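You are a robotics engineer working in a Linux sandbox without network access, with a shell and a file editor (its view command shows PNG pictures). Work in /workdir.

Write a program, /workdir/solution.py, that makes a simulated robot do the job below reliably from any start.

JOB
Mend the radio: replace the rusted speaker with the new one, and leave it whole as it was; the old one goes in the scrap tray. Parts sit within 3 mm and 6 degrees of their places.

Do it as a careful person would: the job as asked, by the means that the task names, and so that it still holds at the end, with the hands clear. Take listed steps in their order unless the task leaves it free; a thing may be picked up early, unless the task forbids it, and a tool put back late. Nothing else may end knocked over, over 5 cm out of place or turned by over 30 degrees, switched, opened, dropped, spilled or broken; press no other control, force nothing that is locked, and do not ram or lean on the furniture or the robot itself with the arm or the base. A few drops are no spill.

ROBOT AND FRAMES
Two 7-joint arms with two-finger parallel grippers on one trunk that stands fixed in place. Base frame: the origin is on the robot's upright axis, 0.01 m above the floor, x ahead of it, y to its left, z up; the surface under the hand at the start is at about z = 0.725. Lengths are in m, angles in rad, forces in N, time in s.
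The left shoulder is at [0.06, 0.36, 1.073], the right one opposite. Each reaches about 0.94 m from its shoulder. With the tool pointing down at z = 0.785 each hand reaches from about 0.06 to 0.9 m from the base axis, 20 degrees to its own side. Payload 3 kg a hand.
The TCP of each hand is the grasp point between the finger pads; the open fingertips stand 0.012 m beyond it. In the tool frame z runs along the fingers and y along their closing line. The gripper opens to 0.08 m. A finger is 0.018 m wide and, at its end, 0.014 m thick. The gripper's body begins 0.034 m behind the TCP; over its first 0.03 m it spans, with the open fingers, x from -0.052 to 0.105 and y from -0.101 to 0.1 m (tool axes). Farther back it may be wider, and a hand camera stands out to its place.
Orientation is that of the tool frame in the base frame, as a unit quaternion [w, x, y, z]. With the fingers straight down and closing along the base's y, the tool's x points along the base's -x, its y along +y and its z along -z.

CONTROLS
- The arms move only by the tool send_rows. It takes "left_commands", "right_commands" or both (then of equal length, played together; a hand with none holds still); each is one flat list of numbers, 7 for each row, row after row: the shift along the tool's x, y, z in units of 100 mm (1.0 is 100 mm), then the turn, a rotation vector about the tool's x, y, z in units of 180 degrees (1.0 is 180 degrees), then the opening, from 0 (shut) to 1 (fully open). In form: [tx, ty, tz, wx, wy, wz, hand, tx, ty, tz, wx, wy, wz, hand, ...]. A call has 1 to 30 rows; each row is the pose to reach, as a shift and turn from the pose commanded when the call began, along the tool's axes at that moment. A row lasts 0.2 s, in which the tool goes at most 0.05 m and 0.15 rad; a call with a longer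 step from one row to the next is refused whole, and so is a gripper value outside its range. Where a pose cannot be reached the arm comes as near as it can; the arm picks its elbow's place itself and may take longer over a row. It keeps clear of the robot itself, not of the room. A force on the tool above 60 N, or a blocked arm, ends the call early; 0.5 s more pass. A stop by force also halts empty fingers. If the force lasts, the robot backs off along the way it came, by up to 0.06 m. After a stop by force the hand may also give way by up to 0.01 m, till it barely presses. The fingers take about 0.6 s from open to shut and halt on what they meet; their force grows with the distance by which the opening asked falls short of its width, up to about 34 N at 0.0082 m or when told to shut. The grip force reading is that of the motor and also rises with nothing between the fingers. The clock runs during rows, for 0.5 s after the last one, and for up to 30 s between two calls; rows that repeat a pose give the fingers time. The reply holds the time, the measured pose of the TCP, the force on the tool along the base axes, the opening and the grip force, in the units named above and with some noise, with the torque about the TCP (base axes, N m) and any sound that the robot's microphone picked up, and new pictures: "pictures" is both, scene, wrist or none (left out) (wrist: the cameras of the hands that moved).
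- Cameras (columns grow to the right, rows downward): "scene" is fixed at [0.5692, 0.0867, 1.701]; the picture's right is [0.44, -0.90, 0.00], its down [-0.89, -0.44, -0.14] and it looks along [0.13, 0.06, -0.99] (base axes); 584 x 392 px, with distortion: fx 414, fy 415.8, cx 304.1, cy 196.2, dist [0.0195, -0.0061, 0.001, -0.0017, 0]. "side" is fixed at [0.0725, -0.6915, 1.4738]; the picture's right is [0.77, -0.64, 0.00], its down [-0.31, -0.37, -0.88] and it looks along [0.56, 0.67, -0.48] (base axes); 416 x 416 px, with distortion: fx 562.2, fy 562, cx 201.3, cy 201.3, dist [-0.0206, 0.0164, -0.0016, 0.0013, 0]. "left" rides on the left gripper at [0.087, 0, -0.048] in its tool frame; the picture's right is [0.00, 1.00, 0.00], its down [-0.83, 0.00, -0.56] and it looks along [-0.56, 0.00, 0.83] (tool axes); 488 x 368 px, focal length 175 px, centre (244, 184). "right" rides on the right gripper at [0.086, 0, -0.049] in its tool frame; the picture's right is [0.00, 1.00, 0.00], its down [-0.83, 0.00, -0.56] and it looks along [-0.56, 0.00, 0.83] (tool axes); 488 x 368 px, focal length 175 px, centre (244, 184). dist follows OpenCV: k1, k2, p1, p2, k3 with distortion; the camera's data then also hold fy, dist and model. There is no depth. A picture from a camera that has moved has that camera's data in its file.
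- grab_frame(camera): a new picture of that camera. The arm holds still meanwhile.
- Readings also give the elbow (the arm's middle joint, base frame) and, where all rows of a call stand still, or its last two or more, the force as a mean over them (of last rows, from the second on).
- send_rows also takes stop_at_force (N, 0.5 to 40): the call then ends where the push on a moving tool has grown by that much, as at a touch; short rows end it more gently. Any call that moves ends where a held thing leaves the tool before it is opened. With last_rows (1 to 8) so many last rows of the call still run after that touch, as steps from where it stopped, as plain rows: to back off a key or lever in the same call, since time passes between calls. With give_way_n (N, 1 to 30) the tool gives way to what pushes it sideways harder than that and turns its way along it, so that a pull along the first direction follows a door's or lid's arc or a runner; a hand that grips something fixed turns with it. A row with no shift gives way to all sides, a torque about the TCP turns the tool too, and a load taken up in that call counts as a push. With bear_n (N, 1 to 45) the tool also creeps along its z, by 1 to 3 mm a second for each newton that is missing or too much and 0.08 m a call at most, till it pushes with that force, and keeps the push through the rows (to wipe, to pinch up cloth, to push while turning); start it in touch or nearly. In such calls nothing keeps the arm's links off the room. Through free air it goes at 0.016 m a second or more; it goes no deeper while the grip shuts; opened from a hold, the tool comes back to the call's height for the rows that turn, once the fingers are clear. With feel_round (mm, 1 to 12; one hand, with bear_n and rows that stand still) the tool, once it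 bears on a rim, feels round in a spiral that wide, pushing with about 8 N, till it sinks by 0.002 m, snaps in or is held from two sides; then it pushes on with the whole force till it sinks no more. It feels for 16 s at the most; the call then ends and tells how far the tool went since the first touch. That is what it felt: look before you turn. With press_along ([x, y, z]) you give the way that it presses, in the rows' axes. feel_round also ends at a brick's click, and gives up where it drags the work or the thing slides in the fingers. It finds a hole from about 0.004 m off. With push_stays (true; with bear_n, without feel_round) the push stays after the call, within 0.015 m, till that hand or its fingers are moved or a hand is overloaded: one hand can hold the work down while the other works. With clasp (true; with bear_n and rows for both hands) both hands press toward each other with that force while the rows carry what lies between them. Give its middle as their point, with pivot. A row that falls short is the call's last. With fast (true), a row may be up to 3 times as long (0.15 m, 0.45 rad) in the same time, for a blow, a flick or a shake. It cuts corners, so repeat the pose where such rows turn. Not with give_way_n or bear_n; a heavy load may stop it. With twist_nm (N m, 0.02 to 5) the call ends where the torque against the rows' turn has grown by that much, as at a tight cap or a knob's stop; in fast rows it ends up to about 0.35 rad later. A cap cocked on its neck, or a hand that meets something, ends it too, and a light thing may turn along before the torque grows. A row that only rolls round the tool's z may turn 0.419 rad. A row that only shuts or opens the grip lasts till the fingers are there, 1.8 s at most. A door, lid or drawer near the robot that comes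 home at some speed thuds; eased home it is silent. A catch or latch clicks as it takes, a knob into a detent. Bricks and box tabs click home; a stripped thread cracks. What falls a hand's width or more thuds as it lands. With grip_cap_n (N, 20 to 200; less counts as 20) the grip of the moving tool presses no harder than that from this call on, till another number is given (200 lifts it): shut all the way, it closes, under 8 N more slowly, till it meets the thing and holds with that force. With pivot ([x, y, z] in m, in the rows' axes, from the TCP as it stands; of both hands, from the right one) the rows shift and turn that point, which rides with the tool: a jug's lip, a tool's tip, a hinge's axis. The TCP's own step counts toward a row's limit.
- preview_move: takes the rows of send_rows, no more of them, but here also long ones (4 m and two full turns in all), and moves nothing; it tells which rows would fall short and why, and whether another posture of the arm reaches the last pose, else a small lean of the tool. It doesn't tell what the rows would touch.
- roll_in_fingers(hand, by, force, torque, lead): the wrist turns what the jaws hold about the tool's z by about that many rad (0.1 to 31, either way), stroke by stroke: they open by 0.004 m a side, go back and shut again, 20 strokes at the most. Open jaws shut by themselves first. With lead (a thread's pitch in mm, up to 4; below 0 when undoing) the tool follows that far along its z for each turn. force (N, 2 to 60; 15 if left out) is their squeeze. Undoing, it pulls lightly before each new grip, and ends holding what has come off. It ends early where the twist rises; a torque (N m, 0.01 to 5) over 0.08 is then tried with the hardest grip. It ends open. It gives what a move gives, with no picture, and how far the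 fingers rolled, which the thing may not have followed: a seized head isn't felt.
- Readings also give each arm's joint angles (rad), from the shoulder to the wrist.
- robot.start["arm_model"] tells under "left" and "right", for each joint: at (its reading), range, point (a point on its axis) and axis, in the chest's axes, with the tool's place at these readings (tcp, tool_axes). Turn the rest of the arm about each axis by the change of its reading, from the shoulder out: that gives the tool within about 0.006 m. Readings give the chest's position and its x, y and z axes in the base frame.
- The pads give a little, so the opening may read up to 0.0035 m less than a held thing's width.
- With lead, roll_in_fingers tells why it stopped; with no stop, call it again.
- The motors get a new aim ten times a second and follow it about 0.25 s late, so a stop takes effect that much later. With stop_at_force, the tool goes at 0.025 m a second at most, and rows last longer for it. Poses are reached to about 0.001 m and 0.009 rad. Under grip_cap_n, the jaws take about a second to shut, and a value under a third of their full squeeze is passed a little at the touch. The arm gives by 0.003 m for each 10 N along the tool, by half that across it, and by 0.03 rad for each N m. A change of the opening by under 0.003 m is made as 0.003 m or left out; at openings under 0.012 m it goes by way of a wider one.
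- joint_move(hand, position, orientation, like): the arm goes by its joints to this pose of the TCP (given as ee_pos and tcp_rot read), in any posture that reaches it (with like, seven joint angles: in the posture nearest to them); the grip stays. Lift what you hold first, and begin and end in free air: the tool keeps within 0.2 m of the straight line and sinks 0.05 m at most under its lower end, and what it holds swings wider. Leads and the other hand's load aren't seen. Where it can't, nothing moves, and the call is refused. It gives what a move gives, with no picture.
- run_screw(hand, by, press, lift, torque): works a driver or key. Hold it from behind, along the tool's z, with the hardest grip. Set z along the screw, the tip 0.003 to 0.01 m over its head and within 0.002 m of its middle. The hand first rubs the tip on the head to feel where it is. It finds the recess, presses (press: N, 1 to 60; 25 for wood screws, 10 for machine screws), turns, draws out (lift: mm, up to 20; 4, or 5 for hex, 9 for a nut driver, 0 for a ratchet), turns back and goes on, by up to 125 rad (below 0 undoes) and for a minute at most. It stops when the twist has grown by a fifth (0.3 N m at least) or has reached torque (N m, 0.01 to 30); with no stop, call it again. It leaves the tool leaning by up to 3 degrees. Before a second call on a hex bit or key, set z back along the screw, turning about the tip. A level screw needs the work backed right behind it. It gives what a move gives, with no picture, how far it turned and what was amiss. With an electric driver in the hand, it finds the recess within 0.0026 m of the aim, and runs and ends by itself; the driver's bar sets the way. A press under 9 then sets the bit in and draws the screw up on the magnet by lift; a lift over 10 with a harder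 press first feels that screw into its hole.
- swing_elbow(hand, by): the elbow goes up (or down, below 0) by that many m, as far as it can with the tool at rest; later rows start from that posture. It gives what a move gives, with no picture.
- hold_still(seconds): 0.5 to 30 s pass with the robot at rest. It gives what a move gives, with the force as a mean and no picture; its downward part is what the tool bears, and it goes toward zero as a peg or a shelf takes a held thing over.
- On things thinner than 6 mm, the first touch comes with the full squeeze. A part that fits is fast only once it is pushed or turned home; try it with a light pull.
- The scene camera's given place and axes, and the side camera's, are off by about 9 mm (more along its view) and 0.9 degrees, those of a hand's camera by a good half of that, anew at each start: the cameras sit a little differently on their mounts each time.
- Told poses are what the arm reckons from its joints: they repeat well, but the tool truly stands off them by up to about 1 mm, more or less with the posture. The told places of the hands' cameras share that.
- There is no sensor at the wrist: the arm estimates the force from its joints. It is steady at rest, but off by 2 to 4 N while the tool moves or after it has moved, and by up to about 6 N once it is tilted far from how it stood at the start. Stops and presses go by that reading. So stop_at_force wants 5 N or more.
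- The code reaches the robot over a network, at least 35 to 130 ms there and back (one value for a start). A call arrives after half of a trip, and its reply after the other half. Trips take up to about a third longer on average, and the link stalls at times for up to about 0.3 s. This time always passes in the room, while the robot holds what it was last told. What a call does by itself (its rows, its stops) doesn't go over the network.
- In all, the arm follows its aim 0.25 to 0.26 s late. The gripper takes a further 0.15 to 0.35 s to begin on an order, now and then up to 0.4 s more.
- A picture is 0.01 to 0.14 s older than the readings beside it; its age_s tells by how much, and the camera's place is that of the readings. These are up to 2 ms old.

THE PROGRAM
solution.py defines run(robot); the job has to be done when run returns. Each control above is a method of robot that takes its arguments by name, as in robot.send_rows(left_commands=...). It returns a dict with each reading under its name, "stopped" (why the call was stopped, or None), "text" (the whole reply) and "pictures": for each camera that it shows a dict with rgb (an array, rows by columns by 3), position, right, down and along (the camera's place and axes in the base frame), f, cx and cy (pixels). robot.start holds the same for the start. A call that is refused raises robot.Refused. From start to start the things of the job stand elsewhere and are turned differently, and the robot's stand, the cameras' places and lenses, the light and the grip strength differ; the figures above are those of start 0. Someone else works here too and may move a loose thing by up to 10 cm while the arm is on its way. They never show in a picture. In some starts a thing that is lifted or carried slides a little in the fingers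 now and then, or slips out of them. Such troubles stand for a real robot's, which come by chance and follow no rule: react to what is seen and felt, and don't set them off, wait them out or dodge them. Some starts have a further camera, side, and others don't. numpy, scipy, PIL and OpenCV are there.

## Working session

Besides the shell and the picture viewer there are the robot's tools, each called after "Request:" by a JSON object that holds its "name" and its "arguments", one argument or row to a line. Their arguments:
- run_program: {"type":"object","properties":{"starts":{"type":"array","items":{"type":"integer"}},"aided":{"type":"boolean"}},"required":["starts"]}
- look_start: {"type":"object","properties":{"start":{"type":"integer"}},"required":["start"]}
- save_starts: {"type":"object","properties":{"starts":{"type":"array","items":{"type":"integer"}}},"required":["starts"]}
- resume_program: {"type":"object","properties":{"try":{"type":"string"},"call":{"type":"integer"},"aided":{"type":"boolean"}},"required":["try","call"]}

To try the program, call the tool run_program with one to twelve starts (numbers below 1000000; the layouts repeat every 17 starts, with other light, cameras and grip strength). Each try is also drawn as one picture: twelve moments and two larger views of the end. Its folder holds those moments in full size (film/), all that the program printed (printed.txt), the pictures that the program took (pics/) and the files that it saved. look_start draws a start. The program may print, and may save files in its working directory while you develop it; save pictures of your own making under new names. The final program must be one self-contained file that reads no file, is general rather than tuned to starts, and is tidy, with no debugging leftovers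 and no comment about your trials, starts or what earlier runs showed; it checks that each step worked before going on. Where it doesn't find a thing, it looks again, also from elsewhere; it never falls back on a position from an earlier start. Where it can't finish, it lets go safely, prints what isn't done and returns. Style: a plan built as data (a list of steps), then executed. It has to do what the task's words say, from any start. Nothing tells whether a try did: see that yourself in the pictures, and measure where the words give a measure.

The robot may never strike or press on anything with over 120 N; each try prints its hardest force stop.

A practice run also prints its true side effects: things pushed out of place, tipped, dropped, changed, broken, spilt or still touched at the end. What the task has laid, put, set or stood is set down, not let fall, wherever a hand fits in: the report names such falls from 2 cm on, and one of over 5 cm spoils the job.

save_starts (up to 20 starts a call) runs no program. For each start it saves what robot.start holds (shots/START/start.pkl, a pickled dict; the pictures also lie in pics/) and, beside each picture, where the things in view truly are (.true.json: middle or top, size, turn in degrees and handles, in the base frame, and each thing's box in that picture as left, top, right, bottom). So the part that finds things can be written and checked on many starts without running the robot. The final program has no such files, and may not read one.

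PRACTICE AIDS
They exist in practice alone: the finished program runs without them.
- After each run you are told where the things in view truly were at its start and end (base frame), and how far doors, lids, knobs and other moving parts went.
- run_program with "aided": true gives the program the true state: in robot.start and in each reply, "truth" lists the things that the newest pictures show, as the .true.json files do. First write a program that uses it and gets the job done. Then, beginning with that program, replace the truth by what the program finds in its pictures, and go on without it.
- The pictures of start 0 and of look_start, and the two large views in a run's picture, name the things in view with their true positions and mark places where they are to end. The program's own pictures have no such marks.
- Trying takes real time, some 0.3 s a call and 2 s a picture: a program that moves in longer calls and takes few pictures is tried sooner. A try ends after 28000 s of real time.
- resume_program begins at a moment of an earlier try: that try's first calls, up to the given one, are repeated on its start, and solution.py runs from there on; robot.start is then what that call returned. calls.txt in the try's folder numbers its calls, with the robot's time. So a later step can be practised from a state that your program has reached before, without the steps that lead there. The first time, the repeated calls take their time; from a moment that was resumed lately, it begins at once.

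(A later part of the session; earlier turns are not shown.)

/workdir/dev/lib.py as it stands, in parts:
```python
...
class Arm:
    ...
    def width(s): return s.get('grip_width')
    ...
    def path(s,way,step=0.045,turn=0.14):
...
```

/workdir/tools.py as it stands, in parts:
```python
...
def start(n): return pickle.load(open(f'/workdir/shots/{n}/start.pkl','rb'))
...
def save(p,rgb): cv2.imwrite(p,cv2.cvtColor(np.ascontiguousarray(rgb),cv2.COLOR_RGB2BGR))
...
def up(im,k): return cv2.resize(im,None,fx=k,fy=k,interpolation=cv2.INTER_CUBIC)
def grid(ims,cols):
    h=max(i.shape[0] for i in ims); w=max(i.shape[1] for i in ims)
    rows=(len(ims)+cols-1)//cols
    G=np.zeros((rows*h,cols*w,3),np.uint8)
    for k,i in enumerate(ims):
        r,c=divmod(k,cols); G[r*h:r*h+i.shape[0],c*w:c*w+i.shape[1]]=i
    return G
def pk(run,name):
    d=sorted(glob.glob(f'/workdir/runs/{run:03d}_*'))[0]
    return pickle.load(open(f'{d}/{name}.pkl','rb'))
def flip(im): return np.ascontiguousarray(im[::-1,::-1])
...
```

View /workdir/tmp/a.png

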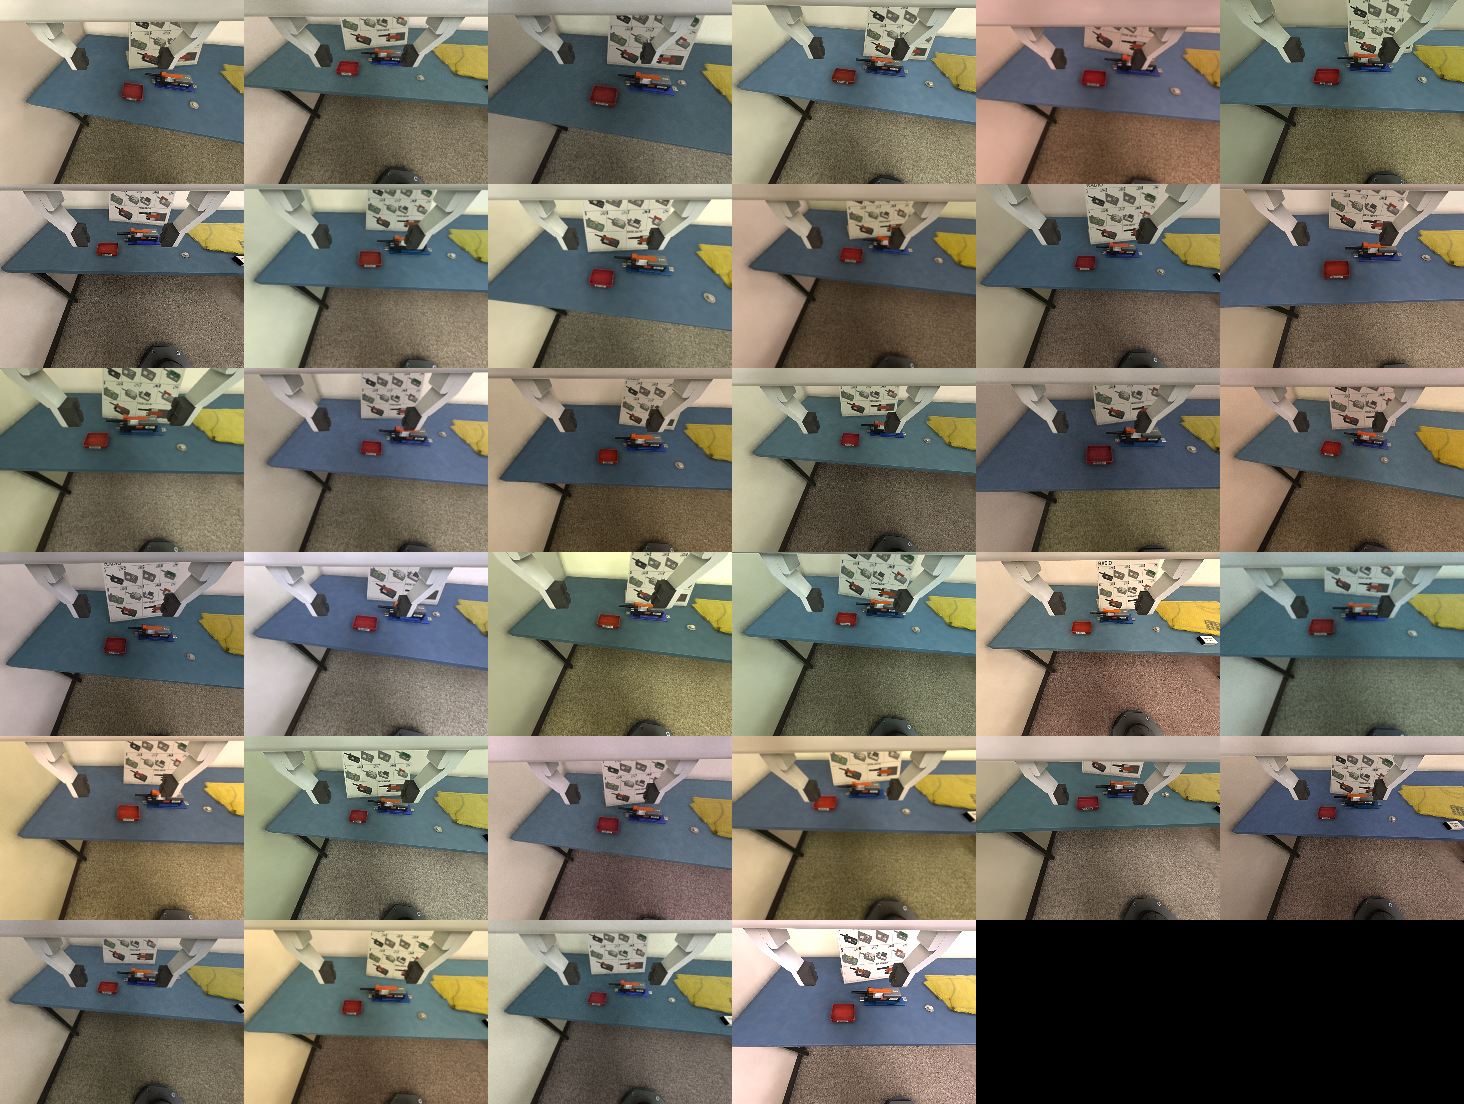

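```bash
cd /workdir; python3 -c "
from tools import *
from scipy.spatial.transform import Rotation as Rot
for n in range(0,34,1):
    s=start(n); o=[]
    for side in ('left','right'):
        p=s['pictures'][side]; q=s[side+'_tcp_rot']; R=Rot.from_quat([q[1],q[2],q[3],q[0]]).as_matrix()
        o+=[round(p['f'],1),p['rgb'].shape[:2],np.round(R.T@(np.array(p['position'])-s[side+'_ee_pos'])*1000,1).tolist(),np.round(R.T@p['along'],3).tolist()]
    print(n,*o)
print(p.keys())
"
```

```text
0 175.4 (368, 488) [87.6, -1.4, -47.6] [-0.561, 0.001, 0.828] 175.4 (368, 488) [86.3, -0.3, -48.7] [-0.561, 0.0, 0.828]
1 175.4 (368, 488) [86.9, -1.3, -47.9] [-0.564, 0.002, 0.826] 175.4 (368, 488) [86.3, -0.3, -48.5] [-0.564, 0.0, 0.826]
2 175.4 (368, 488) [86.5, -1.2, -48.4] [-0.562, -0.002, 0.827] 175.4 (368, 488) [86.3, -0.4, -48.3] [-0.563, -0.001, 0.826]
3 175.4 (368, 488) [86.7, -1.2, -48.0] [-0.562, -0.001, 0.827] 175.4 (368, 488) [86.5, -0.4, -48.5] [-0.562, 0.0, 0.827]
4 175.4 (368, 488) [86.9, -0.9, -47.6] [-0.562, 0.001, 0.827] 175.4 (368, 488) [86.4, -0.2, -48.5] [-0.562, 0.002, 0.827]
5 175.4 (368, 488) [87.0, -1.4, -47.9] [-0.563, -0.001, 0.826] 175.4 (368, 488) [86.6, -0.6, -48.2] [-0.563, -0.002, 0.826]
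6 175.4 (368, 488) [87.0, -1.1, -48.0] [-0.561, 0.0, 0.828] 175.4 (368, 488) [86.1, -0.3, -48.6] [-0.562, 0.0, 0.827]
7 175.4 (368, 488) [86.7, -1.4, -48.0] [-0.56, -0.0, 0.828] 175.4 (368, 488) [86.6, -0.8, -48.5] [-0.561, 0.001, 0.828]
8 175.4 (368, 488) [87.2, -1.1, -48.0] [-0.564, 0.001, 0.826] 175.4 (368, 488) [86.4, -0.2, -48.4] [-0.564, 0.0, 0.826]
9 175.4 (368, 488) [86.8, -1.2, -48.2] [-0.561, -0.001, 0.828] 175.4 (368, 488) [86.6, -0.3, -48.4] [-0.561, -0.002, 0.828]
10 175.4 (368, 488) [86.6, -0.9, -48.0] [-0.561, -0.002, 0.828] 175.4 (368, 488) [86.1, -0.2, -48.5] [-0.561, -0.0, 0.828]
11 175.4 (368, 488) [86.4, -1.0, -47.9] [-0.562, -0.0, 0.827] 175.4 (368, 488) [86.4, -0.6, -48.4] [-0.563, 0.0, 0.827]
12 175.4 (368, 488) [86.6, -1.0, -47.7] [-0.563, 0.0, 0.827] 175.4 (368, 488) [86.2, -0.4, -48.8] [-0.562, 0.001, 0.827]
13 175.4 (368, 488) [86.5, -1.0, -47.9] [-0.562, -0.002, 0.827] 175.4 (368, 488) [86.3, -0.2, -48.7] [-0.562, -0.002, 0.827]
14 175.4 (368, 488) [87.0, -1.3, -48.1] [-0.563, -0.0, 0.826] 175.4 (368, 488) [86.4, -0.2, -48.6] [-0.564, -0.0, 0.826]
15 175.4 (368, 488) [86.8, -1.0, -48.2] [-0.562, 0.0, 0.827] 175.4 (368, 488) [86.8, -0.3, -48.6] [-0.563, 0.0, 0.827]
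16 175.4 (368, 488) [86.7, -0.9, -48.4] [-0.561, -0.0, 0.828] 175.4 (368, 488) [86.5, -0.3, -48.6] [-0.561, -0.0, 0.828]
17 175.4 (368, 488) [86.5, -1.0, -48.3] [-0.562, -0.0, 0.827] 175.4 (368, 488) [86.3, -0.1, -48.3] [-0.562, 0.0, 0.827]
18 175.4 (368, 488) [86.9, -0.8, -48.1] [-0.563, -0.002, 0.827] 175.4 (368, 488) [86.1, -0.2, -48.6] [-0.563, -0.0, 0.827]
19 175.4 (368, 488) [86.7, -1.3, -47.8] [-0.564, -0.0, 0.825] 175.4 (368, 488) [86.3, -0.5, -48.6] [-0.563, 0.0, 0.826]
20 175.4 (368, 488) [86.4, -1.2, -48.2] [-0.563, -0.001, 0.827] 175.4 (368, 488) [86.3, -0.5, -48.7] [-0.563, -0.002, 0.827]
21 175.4 (368, 488) [86.8, -1.0, -48.1] [-0.561, 0.0, 0.828] 175.4 (368, 488) [86.3, -0.3, -48.5] [-0.562, 0.001, 0.827]
22 175.4 (368, 488) [86.7, -1.1, -47.9] [-0.561, 0.0, 0.828] 175.4 (368, 488) [86.6, -0.4, -48.5] [-0.563, -0.001, 0.827]
23 175.4 (368, 488) [86.8, -1.1, -48.0] [-0.562, -0.002, 0.827] 175.4 (368, 488) [87.7, -0.3, -47.9] [-0.562, -0.0, 0.827]
24 175.4 (368, 488) [87.1, -0.9, -47.9] [-0.563, 0.0, 0.826] 175.4 (368, 488) [86.3, -0.2, -48.3] [-0.563, 0.002, 0.827]
25 175.4 (368, 488) [87.1, -1.1, -48.2] [-0.562, 0.001, 0.827] 175.4 (368, 488) [86.5, -0.3, -48.6] [-0.562, 0.001, 0.827]
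26 175.4 (368, 488) [86.5, -1.1, -48.2] [-0.562, 0.001, 0.828] 175.4 (368, 488) [86.0, -0.4, -48.5] [-0.562, 0.0, 0.827]
27 175.4 (368, 488) [86.8, -1.2, -48.0] [-0.563, 0.001, 0.827] 175.4 (368, 488) [86.2, -0.3, -48.6] [-0.563, -0.0, 0.827]
28 175.4 (368, 488) [86.7, -1.1, -48.0] [-0.564, -0.002, 0.826] 175.4 (368, 488) [86.3, -0.5, -48.2] [-0.564, -0.001, 0.826]
29 175.4 (368, 488) [86.6, -0.9, -48.3] [-0.561, 0.001, 0.828] 175.4 (368, 488) [86.3, -0.4, -48.2] [-0.562, 0.001, 0.827]
30 175.4 (368, 488) [86.9, -1.3, -48.0] [-0.564, 0.002, 0.826] 175.4 (368, 488) [86.5, -0.4, -48.4] [-0.564, 0.002, 0.826]
31 175.4 (368, 488) [86.7, -1.1, -48.1] [-0.562, -0.0, 0.827] 175.4 (368, 488) [84.7, -0.5, -46.2] [-0.562, 0.0, 0.827]
32 175.4 (368, 488) [86.9, -1.3, -48.2] [-0.562, 0.001, 0.827] 175.4 (368, 488) [86.1, -0.5, -48.6] [-0.562, 0.001, 0.827]
33 175.4 (368, 488) [86.8, -1.4, -48.4] [-0.563, 0.0, 0.826] 175.4 (368, 488) [86.2, -0.3, -48.8] [-0.562, 0.0, 0.827]
dict_keys(['position', 'right', 'down', 'along', 'f', 'cx', 'cy', 'age_s', 'rgb'])
```

```bash
cd /workdir; python3 -c "
from tools import *
a=flip(pk(21,'J1')['rgb']); b=flip(pk(16,'can_parked')['rgb']); c=flip(pk(21,'spk_held')['rgb']);d=flip(start(33)['pictures']['left']['rgb'])
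print(pk(21,'J1')['width'],pk(16,'can_parked')['width'],pk(21,'spk_held')['width'])
ims=[up(a[55:135,290:390],7),up(a[55:135,100:200],7),up(b[55:135,260:360],7),up(c[65:145,190:290],7)]
save('tmp/a.png',grid(ims,2))
"
```

```text
0.0796 0.05 0.0214
```

View /workdir/tmp/a.png

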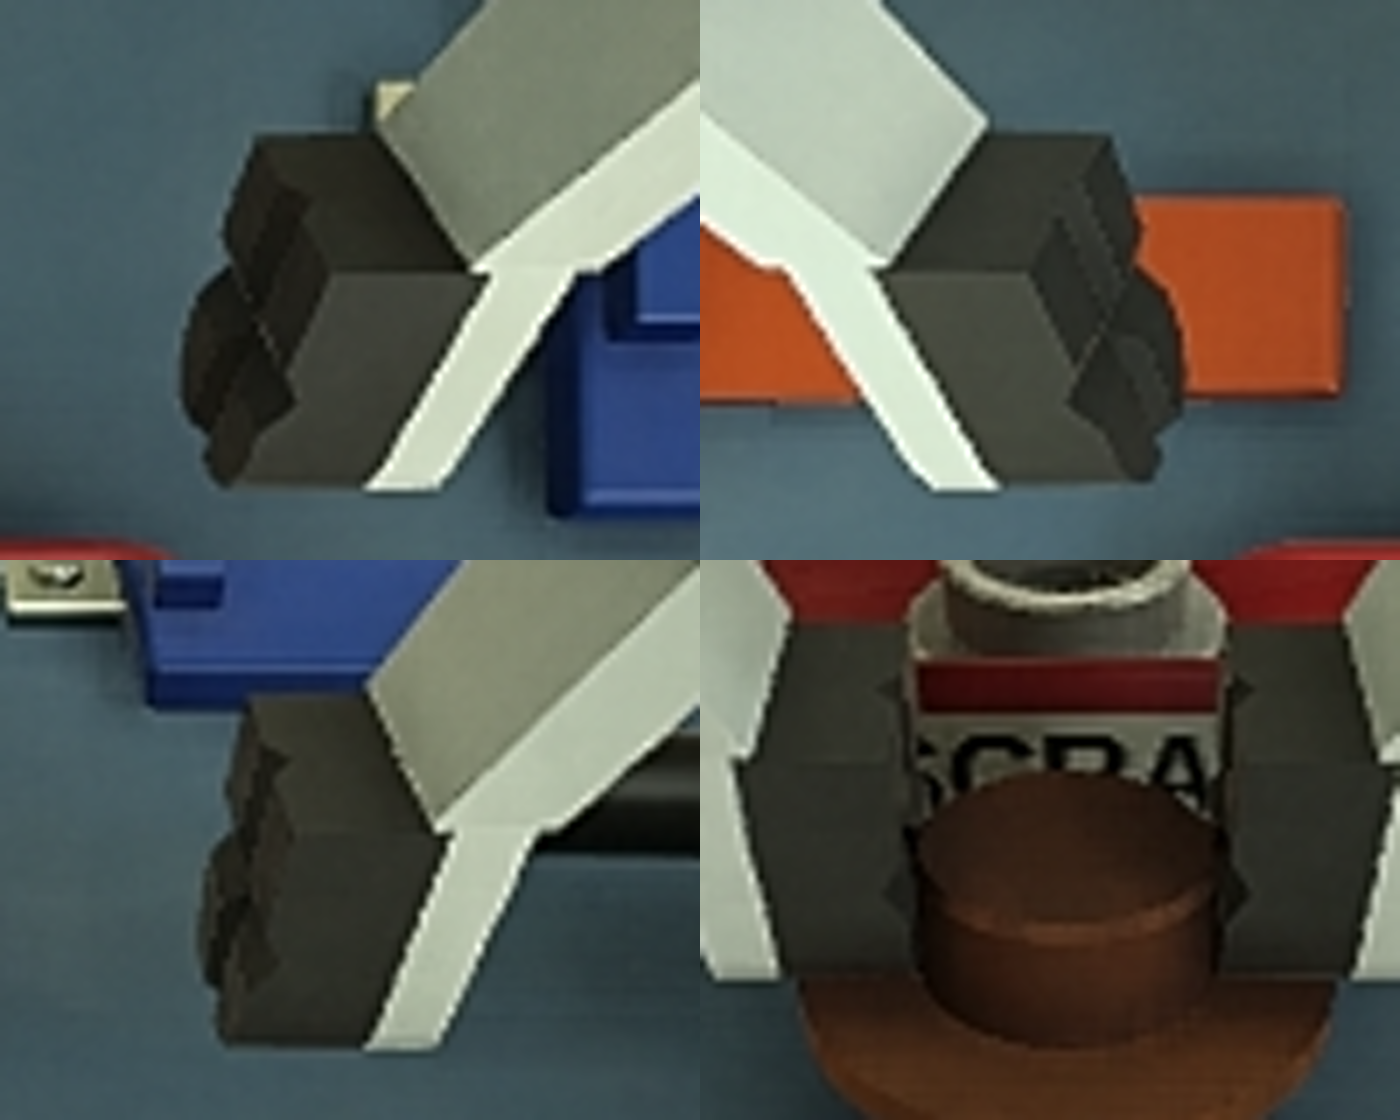

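```bash
cd /workdir; python3 -c "
from tools import *
g=lambda im:(255*np.clip(im/140.,0,1)**0.75).astype(np.uint8)
a=flip(pk(21,'H1')['rgb']); b=flip(pk(21,'H0')['rgb']); c=flip(pk(21,'spk_over')['rgb'])
A=np.vstack([up(g(a[130:245,85:335]),4),up(g(c[110:235,0:333]),3)[:, :1000] if 0 else cv2.resize(g(c[110:235,0:333]),(1000,375),interpolation=cv2.INTER_CUBIC)])
B=cv2.resize(g(b[110:368,155:330]),(566,835),interpolation=cv2.INTER_CUBIC)
save('tmp/a.png',np.hstack([A,B]))
"
```

```text
(no output)
```

View /workdir/tmp/a.png

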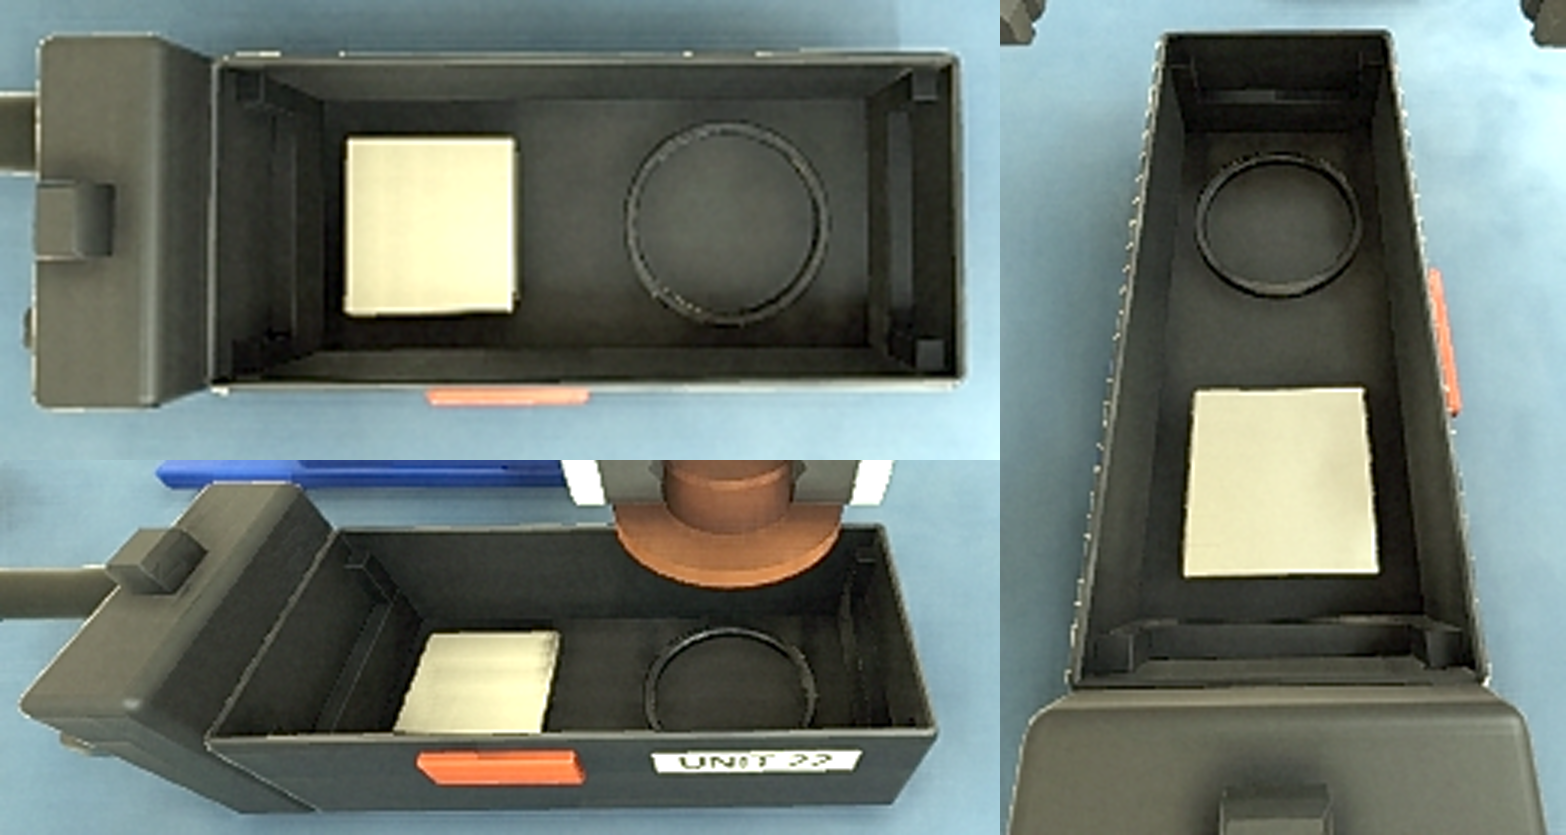

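```bash
mkdir -p /workdir/src; cd /workdir/src
cat > a_geom.py <<'EOF'
import itertools
from collections import namedtuple

import cv2
import numpy as np
from numpy.linalg import inv, norm
from scipy.spatial.transform import Rotation


# ---------------------------------------------------------------- geometry

def motion(steps):
    """Poses for shifts and rotation vectors, given as [..., 6]."""
    steps = np.asarray(steps, float)
    poses = np.zeros(steps.shape[:-1] + (4, 4))
    poses[..., :3, :3] = Rotation.from_rotvec(steps[..., 3:], degrees=True).as_matrix()
    poses[..., :3, 3] = steps[..., :3]
    poses[..., 3, 3] = 1
    return poses


def steps_of(pose):
    turn = Rotation.from_matrix(pose[:3, :3]).as_rotvec(degrees=True)
    return np.concatenate([pose[:3, 3], turn])


def at(x=0, y=0, z=0, yaw=0):
    return motion([x, y, z, 0, 0, yaw])


def yaw_of(pose):
    return np.degrees(np.arctan2(-pose[0, 1], pose[1, 1]))


def tilt_of(pose):
    return np.degrees(np.arccos(np.clip(pose[2, 2], -1, 1)))


def wrap(angle, period=360):
    return (angle + period / 2) % period - period / 2


def carry(pose, points):
    return points @ np.swapaxes(pose[..., :3, :3], -1, -2) + pose[..., None, :3, 3]


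def unit(vectors):
    return vectors / (norm(vectors, axis=-1, keepdims=True) + 1e-9)


def pointing_down(yaw=0, lean=0):
    """The tool's orientation; with a lean the wrist tips over toward the camera's side."""
    return at(yaw=yaw) @ motion([0, 0, 0, 0, 180 - lean, 0])


# ---------------------------------------------------------------- shapes

Solid = namedtuple('Solid', 'low high colour bevel round')


def box(x, y, z, colour, bevel=0.0):
    """A block; an extent is a (from, to) pair or a half width."""
    spans = np.array([(-e, e) if np.isscalar(e) else e for e in (x, y, z)], float)
    return Solid(spans[:, 0], spans[:, 1], colour, bevel, False)


def drum(radius, z, colour, bevel=0.0):
    return box(radius, radius, z, colour, bevel)._replace(round=True)


def edges_of(solid, spacing=2.5):
    """Points along a solid's edges, each with the normals of the two faces that meet there."""
    ends = {-1: solid.low, 1: solid.high}
    axes = np.eye(3)
    if solid.round:
        radius = solid.high[0]
        for angle in np.linspace(0, 2 * np.pi, int(9 * radius / spacing), endpoint=False):
            out = np.array([np.cos(angle), np.sin(angle), 0])
            for side, end in ends.items():
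                yield radius * out + end[2] * axes[2], out, side * axes[2]
        return
    for along, side_a, side_b in itertools.product(range(3), ends, ends):
        a, b = (along + 1) % 3, (along + 2) % 3
        first, last = solid.low[along] + solid.bevel + 1, solid.high[along] - solid.bevel - 1
        for place in np.linspace(first, last, max(0, int((last - first) / spacing + 1))):
            point = place * axes[along] + ends[side_a][a] * axes[a] + ends[side_b][b] * axes[b]
            yield point, side_a * axes[a], side_b * axes[b]


def enter(solid, origin, rays):
    """How far along each ray a solid begins, and through which axis's face."""
    rays = np.where(np.abs(rays) < 1e-9, 1e-9, rays)
    ends = np.stack([(solid.low - origin) / rays, (solid.high - origin) / rays])
    near, far = ends.min(0), ends.max(0)
    if solid.round:
        a, b = (rays[:, :2] ** 2).sum(1), rays[:, :2] @ origin[:2]
        square = b * b - a * (origin[:2] @ origin[:2] - solid.high[0] ** 2)
        half = np.sign(square) * np.sqrt(np.abs(square))
        near[:, :2], far[:, :2] = ((-b - half) / a)[:, None], ((-b + half) / a)[:, None]
    start = near.max(1)
    return np.where((start < far.min(1)) & (start > 0), start, np.inf), near.argmax(1)


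class Shape:
    def __init__(self, *solids):
        self.solids = solids
        rows = [(*edge, [solid.bevel]) for solid in solids for edge in edges_of(solid)]
        self.corner, self.face_a, self.face_b, self.bevel = map(np.array, zip(*rows))
        self.low = np.min([solid.low for solid in solids], 0)
        self.high = np.max([solid.high for solid in solids], 0)


class Thing:
    """A shape at a pose in the base frame."""

    def __init__(self, shape, pose, scale=1.0):
        self.shape, self.pose, self.scale = shape, pose, scale

    @property
    def frame(self):
        return self.pose @ np.diag([self.scale] * 3 + [1])

    def moved_to(self, pose):
        return Thing(self.shape, pose, self.scale)


def cast(eye, rays, things):
    """For each ray from the eye: how far off it meets a thing, and that face's colour and axis."""
    reach = np.full(len(rays), 1e6)
    colour = np.full(len(rays), 'table', dtype='U8')
    face = np.full(len(rays), 2)
    for thing in things:
        back = inv(thing.frame)
        origin, local = back[:3, :3] @ eye + back[:3, 3], rays @ back[:3, :3].T
        for solid in thing.shape.solids:
            start, axis = enter(solid, origin, local)
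            nearer = start < reach
            reach[nearer], colour[nearer], face[nearer] = start[nearer], solid.colour, axis[nearer]
    return reach, colour, face


EOF
cat > c_vision.py <<'EOF'
# ---------------------------------------------------------------- vision

Outline = namedtuple('Outline', 'points tangents weights')


def outline(thing, eye, others=()):
    """The edges of a thing that show from the eye, in the thing's own frame."""
    shape, frame = thing.shape, thing.frame
    sight = unit(carry(inv(frame), eye[None]) - shape.corner)
    shows_a, shows_b = ((face * sight).sum(1) > 0 for face in (shape.face_a, shape.face_b))
    tangent, outward = np.cross(shape.face_a, shape.face_b), shape.face_a + shape.face_b
    across = unit(np.cross(tangent, sight))
    across *= np.sign((across * outward).sum(1, keepdims=True) + 1e-9)
    bulge = np.where((shows_a & shows_b)[:, None], unit(outward), across)
    points = shape.corner + shape.bevel * (bulge - outward)

    distance = norm(carry(frame, shape.corner) - eye, axis=1)
    (reach_a, colour_a, axis_a), (reach_b, colour_b, axis_b) = (
        cast(eye, unit(carry(frame, shape.corner + side * across) - eye), [thing, *others])
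        for side in (-0.04, 0.04))
    crease = (axis_a != axis_b) | (np.abs(reach_a - reach_b) > 1.5)
    weights = np.where(colour_a != colour_b, 1.0, 0.4 * (crease & (colour_a != 'black')))
    keep = (shows_a | shows_b) & (np.minimum(reach_a, reach_b) > distance - 0.8) & (weights > 0)
    return Outline(points[keep], tangent[keep], weights[keep])


class View:
    """One picture of a hand camera."""

    def __init__(self, picture, white):
        self.told = np.eye(4)
        self.told[:3] = np.transpose([picture[k] for k in ('right', 'down', 'along', 'position')])
        self.told[:3, 3] *= 1000
        self.told = motion(steps_of(self.told))
        self.camera = self.told
        self.focal, self.centre = picture['f'], np.array([picture['cx'], picture['cy']]) - 0.5
        self.rgb = (picture['rgb'] * (200 / np.asarray(white))).astype(np.float32)
        self.smooth = cv2.GaussianBlur(self.rgb, (0, 0), 0.6)
        self.hands = []

    @property
    def eye(self):
        return self.camera[:3, 3]

    def pixels(self, points):
        """Where points of the camera's frame lie in the picture."""
        return self.centre + self.focal * points[..., :2] / np.maximum(points[..., 2:], 1)

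    def inside(self, pixels, margin=3):
        size = np.array(self.rgb.shape[1::-1])
        return ((pixels > margin) & (pixels < size - 1 - margin)).all(-1)

    def trace(self, to_camera, edges):
        """The pixels of an outline and its normals there."""
        pixels = self.pixels(carry(to_camera, edges.points))
        along = unit(self.pixels(carry(to_camera, edges.points + 0.1 * edges.tangents)) - pixels)
        return pixels, along[:, ::-1] * [1, -1]

    def nearest_edges(self, pixels, normals, reach):
        """How far along each normal the picture has an edge, and how clear that edge is."""
        offsets = np.arange(-reach - 1.25, reach + 1.3, 0.5)
        profile = 0
        for aside in (-1, 0, 1):
            start = pixels + aside * normals[:, ::-1] * [1, -1]
            spots = (start[:, None] + offsets[:, None] * normals[:, None]).astype(np.float32)
            profile += cv2.remap(self.smooth, spots, None, cv2.INTER_CUBIC) / 3
        slope = norm(profile[:, 2:] - profile[:, :-2], axis=2)
        before, here, after = slope[:, :-2], slope[:, 1:-1], slope[:, 2:]
        places = offsets[2:-2] + 0.25 * (after - before) / np.maximum(2 * here - before - after, 1e-6)
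        peak = (here >= before) & (here > after)
        merit = peak * np.sqrt(here) * np.exp(-0.5 * (offsets[2:-2] / (0.6 * reach)) ** 2)
        best = np.arange(len(pixels)), merit.argmax(1)
        clarity = peak[best] * np.clip((here[best] - 4) / 12, 0, 1) * self.inside(pixels)
        return np.where(peak[best], places[best], 0), clarity


def fit(sightings, to_cameras, spread, reaches=(4, 3, 2, 2, 1.5, 1.5)):
    """Parameters that lay outlines on the pictures' edges, and each outline's share that fits.

    sightings are (view, outline) pairs; to_cameras(parameters) gives the frame of each outline
    in its camera; spread tells how far from zero each parameter is likely to be.
    """
    spread = np.asarray(spread, float)
    free = np.flatnonzero(spread)
    values = np.zeros(len(spread))
    nudges = 1e-3 * np.diag(spread)[free]
    for reach in reaches:
        frames = zip(to_cameras(values), *(to_cameras(values + nudge) for nudge in nudges))
        slopes, gaps, weights, shares = [], [], [], []
        for (view, edges), (frame, *nudged) in zip(sightings, frames):
            pixels, normals = view.trace(frame, edges)
            gap, clarity = view.nearest_edges(pixels, normals, reach)
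            shifted = view.pixels(carry(np.array(nudged), edges.points))
            slopes.append(1e3 * ((shifted - pixels) * normals).sum(2).T)
            gaps.append(gap)
            weights.append(clarity * edges.weights)
            shown = edges.weights @ view.inside(pixels)
            shares.append(weights[-1] @ (np.abs(gap) < 1.2) / max(shown, 8))
        slope, gap, weight = map(np.concatenate, (slopes, gaps, weights))
        step = np.zeros(len(free))
        for _ in range(4):
            trust = weight / (1 + ((gap - slope @ step) / (0.5 * reach)) ** 2) ** 2
            step = np.linalg.solve(slope.T * trust @ slope + np.eye(len(free)),
                                   slope.T @ (trust * gap) - values[free] / spread[free])
        values[free] += step * spread[free]
    return values, shares


EOF
cat > b_shapes.py <<'EOF'
HOUSING = Shape(
    box(32.1, 71.6, (0, 3), 'black', 0.6),
    box((-32.1, -29.7), 71.6, (0, 39), 'black', 0.6),
    box((29.7, 32.1), 71.6, (0, 39), 'black', 0.6),
    box(32.1, (-71.6, -69.3), (0, 39), 'black', 0.6),
    box(32.1, (69.3, 71.6), (0, 39), 'black', 0.6),
    box(32.1, (71.6, 91), (0, 52), 'black', 2.5),
    box(6, (76, 85), (52, 59), 'black', 0.6),
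    box((12, 24), (91, 178), (20, 32), 'black', 5.9),
    box((-35, -32.1), (-3, 28), (22, 32), 'orange', 0.6),
    box(18, (17, 52), (3, 7), 'silver', 0.4),
    box((-32.2, -32.1), (-56, -16), (24, 33), 'silver'))
CLIP = Shape(
    box(13.1, (-21, 70), (0, 3), 'orange', 0.6),
    box(13.1, (70, 91), (0, 12.3), 'orange', 0.6))
BATTERY = Shape(box(28.65, 43.5, (0, 17.3), 'grey', 1.5))
CHASSIS = Shape(
    box(29, 68.5, (0, 3), 'silver', 0.5),
    box(14.2, (20, 59), (3, 19.8), 'silver', 1.5))
CAN = Shape(box(14, 17.5, (0, 11), 'brass', 0.3))
BOARD = Shape(
    box(28.5, 60, (0, 2), 'green', 0.3),
    box(20.5, 68, (0, 2), 'green', 0.3),
    box(11, 13.8, (2, 11), 'grey', 1))
RING = Shape(
    drum(20.5, (0, 3), 'silver', 0.3),
    drum(14.9, (3, 10), 'silver', 0.3),
    drum(11.5, (10, 10.05), 'any'))
NEW_SPEAKER = Shape(drum(20.5, (0, 4), 'silver', 0.5), drum(10.75, (4, 13), 'silver', 0.5))
OLD_SPEAKER = Shape(drum(20.5, (0, 4), 'rust', 0.5), drum(10.75, (4, 13), 'rust', 0.5))
HOLDER = Shape(
    box(45, (-105, 105), (-8, 0), 'blue'),
    box((-44, -33), 47, (0, 15), 'blue'),
    box((33, 44), 47, (0, 15), 'blue'),
    box(24, (-83, -72.5), (0, 9), 'blue'),
    box(24, (92, 103), (0, 9), 'blue'))
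FINGER = Shape(
    box(10.5, (-1, 16), (-13.5, 13), 'hand'),
    box(10.5, (7, 25), (-20, -11), 'hand'),
    box(10.5, (14, 33), (-28, -19), 'hand'),
    box(13, (18, 46), (-40, -27), 'hand'))


EOF
cat > /workdir/dev/vis.py <<'EOF'
import sys; sys.path.insert(0,'/workdir')
from tools import *
for f in ('a_geom','b_shapes','c_vision'): exec(open(f'/workdir/src/{f}.py').read())
np.set_printoptions(precision=2,suppress=True,linewidth=170)
def overlay(view,items,k=3,crop=True,gamma=0.75,pad=12):
    """items: (to_camera, outline)"""
    im=(255*np.clip(view.rgb/230.,0,1)**gamma).astype(np.uint8); im=up(im,k); allp=[]
    for fr,e in items:
        if not len(e.points): continue
        px,n=view.trace(fr,e); gap,cl=view.nearest_edges(px,n,2); allp.append(px[view.inside(px)])
        for p,g,c,w in zip(px,gap,cl,e.weights):
            col=(255,0,255) if c<0.3 else (0,255,0) if abs(g)<0.4 else (255,255,0) if abs(g)<0.9 else (255,0,0)
            q=((p+0.5)*k-0.5)*16
            if np.abs(q).max()<1e6: cv2.circle(im,(int(q[0]),int(q[1])),22 if w==1 else 14,col,-1,cv2.LINE_AA,4)
    if crop and allp and len(np.concatenate(allp)):
        a=np.concatenate(allp); lo=np.maximum(a.min(0)-pad,0)*k; hi=(a.max(0)+pad)*k
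        im=im[int(lo[1]):int(hi[1]),int(lo[0]):int(hi[0])]
    return flip(im)
def pack(ims,W=1500):
    rows=[];cur=[];w=0
    for i in ims:
        if w+i.shape[1]>W and cur: rows.append(cur);cur=[];w=0
        cur.append(i);w+=i.shape[1]+4
    rows.append(cur)
    H=sum(max(i.shape[0] for i in r)+4 for r in rows); Wm=max(sum(i.shape[1]+4 for i in r) for r in rows)
    G=np.zeros((H,Wm,3),np.uint8);y=0
    for r in rows:
        x=0
        for i in r: G[y:y+i.shape[0],x:x+i.shape[1]]=i; x+=i.shape[1]+4
        y+=max(i.shape[0] for i in r)+4
    return G
def oldview(run,name,mount=np.eye(4)):
    p=pk(run,name); v=View(p,(190,205,185)); v.camera=v.told@mount
    v.tool=np.eye(4); v.tool[:3,:3]=p['R']; v.tool[:3,3]=p['tcp']*1000; v.width=p['width']*1000
    v.hands=[Thing(FINGER,v.tool@at(yaw=a)@at(y=v.width/2)) for a in (0,180)]
    v.truth={t['name']:t for t in p['truth'] if 'centre' in t}; v.name=f'{run}{name}'
    return v
EOF
cd /workdir; cat > dev/f1.py <<'EOF'
from vis import *
import time
views=[oldview(3,'v%d'%k) for k in range(8)]
base=at(784,223,741,-2.6)
parts=[(HOUSING,at()),(CLIP,at(z=52)),(BATTERY,at(y=-24.7,z=34.7)),(CHASSIS,at(z=31.7))]
mount=np.eye(4)
for it in range(3):
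    t0=time.time()
    things=[Thing(s,base@o) for s,o in parts]; S=[];idx=[]
    for v in views:
        v.camera=v.told@mount
        for k,t in enumerate(things):
            e=outline(t,v.eye,[o for o in things if o is not t]+v.hands+[Thing(HOLDER,base)])
            if len(e.points): S.append((v,e)); idx.append(k)
    tc=lambda x:[inv(v.camera@motion(x[:6]))@base@motion(x[6:12])@parts[k][1] for (v,e),k in zip(S,idx)]
    t1=time.time()
    x,sh=fit(S,tc,[8,8,8,1,1,1,3,3,3,0,0,2],reaches=(10,8,6,4,3,2,2) if it==0 else (3,2,2,1.5,1.5))
    fr=tc(x); mount=mount@motion(x[:6]); base=base@motion(x[6:])
    print(steps_of(mount),steps_of(base),np.mean(sh),t1-t0,time.time()-t1)
save('tmp/a.png',pack([overlay(v,[(f,e) for (w,e),f in zip(S,fr) if w is v],2) for v in [views[i] for i in (1,7,3,5,6)]]))
EOF
python3 dev/f1.py
```

```text
[ 1.41  3.46  4.21  0.15 -0.43  0.1 ] [783.04 222.6  741.54   0.     0.    -2.9 ] 0.8443559924365464 0.14051437377929688 0.16800999641418457
[ 1.4   3.54  4.16  0.16 -0.43  0.07] [783.07 222.57 741.62   0.     0.    -2.89] 0.8402698820441022 0.13387537002563477 0.0904393196105957
[ 1.4   3.54  4.16  0.16 -0.43  0.07] [783.07 222.57 741.62   0.     0.    -2.89] 0.8403345103074944 0.13323163986206055 0.09105896949768066
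```

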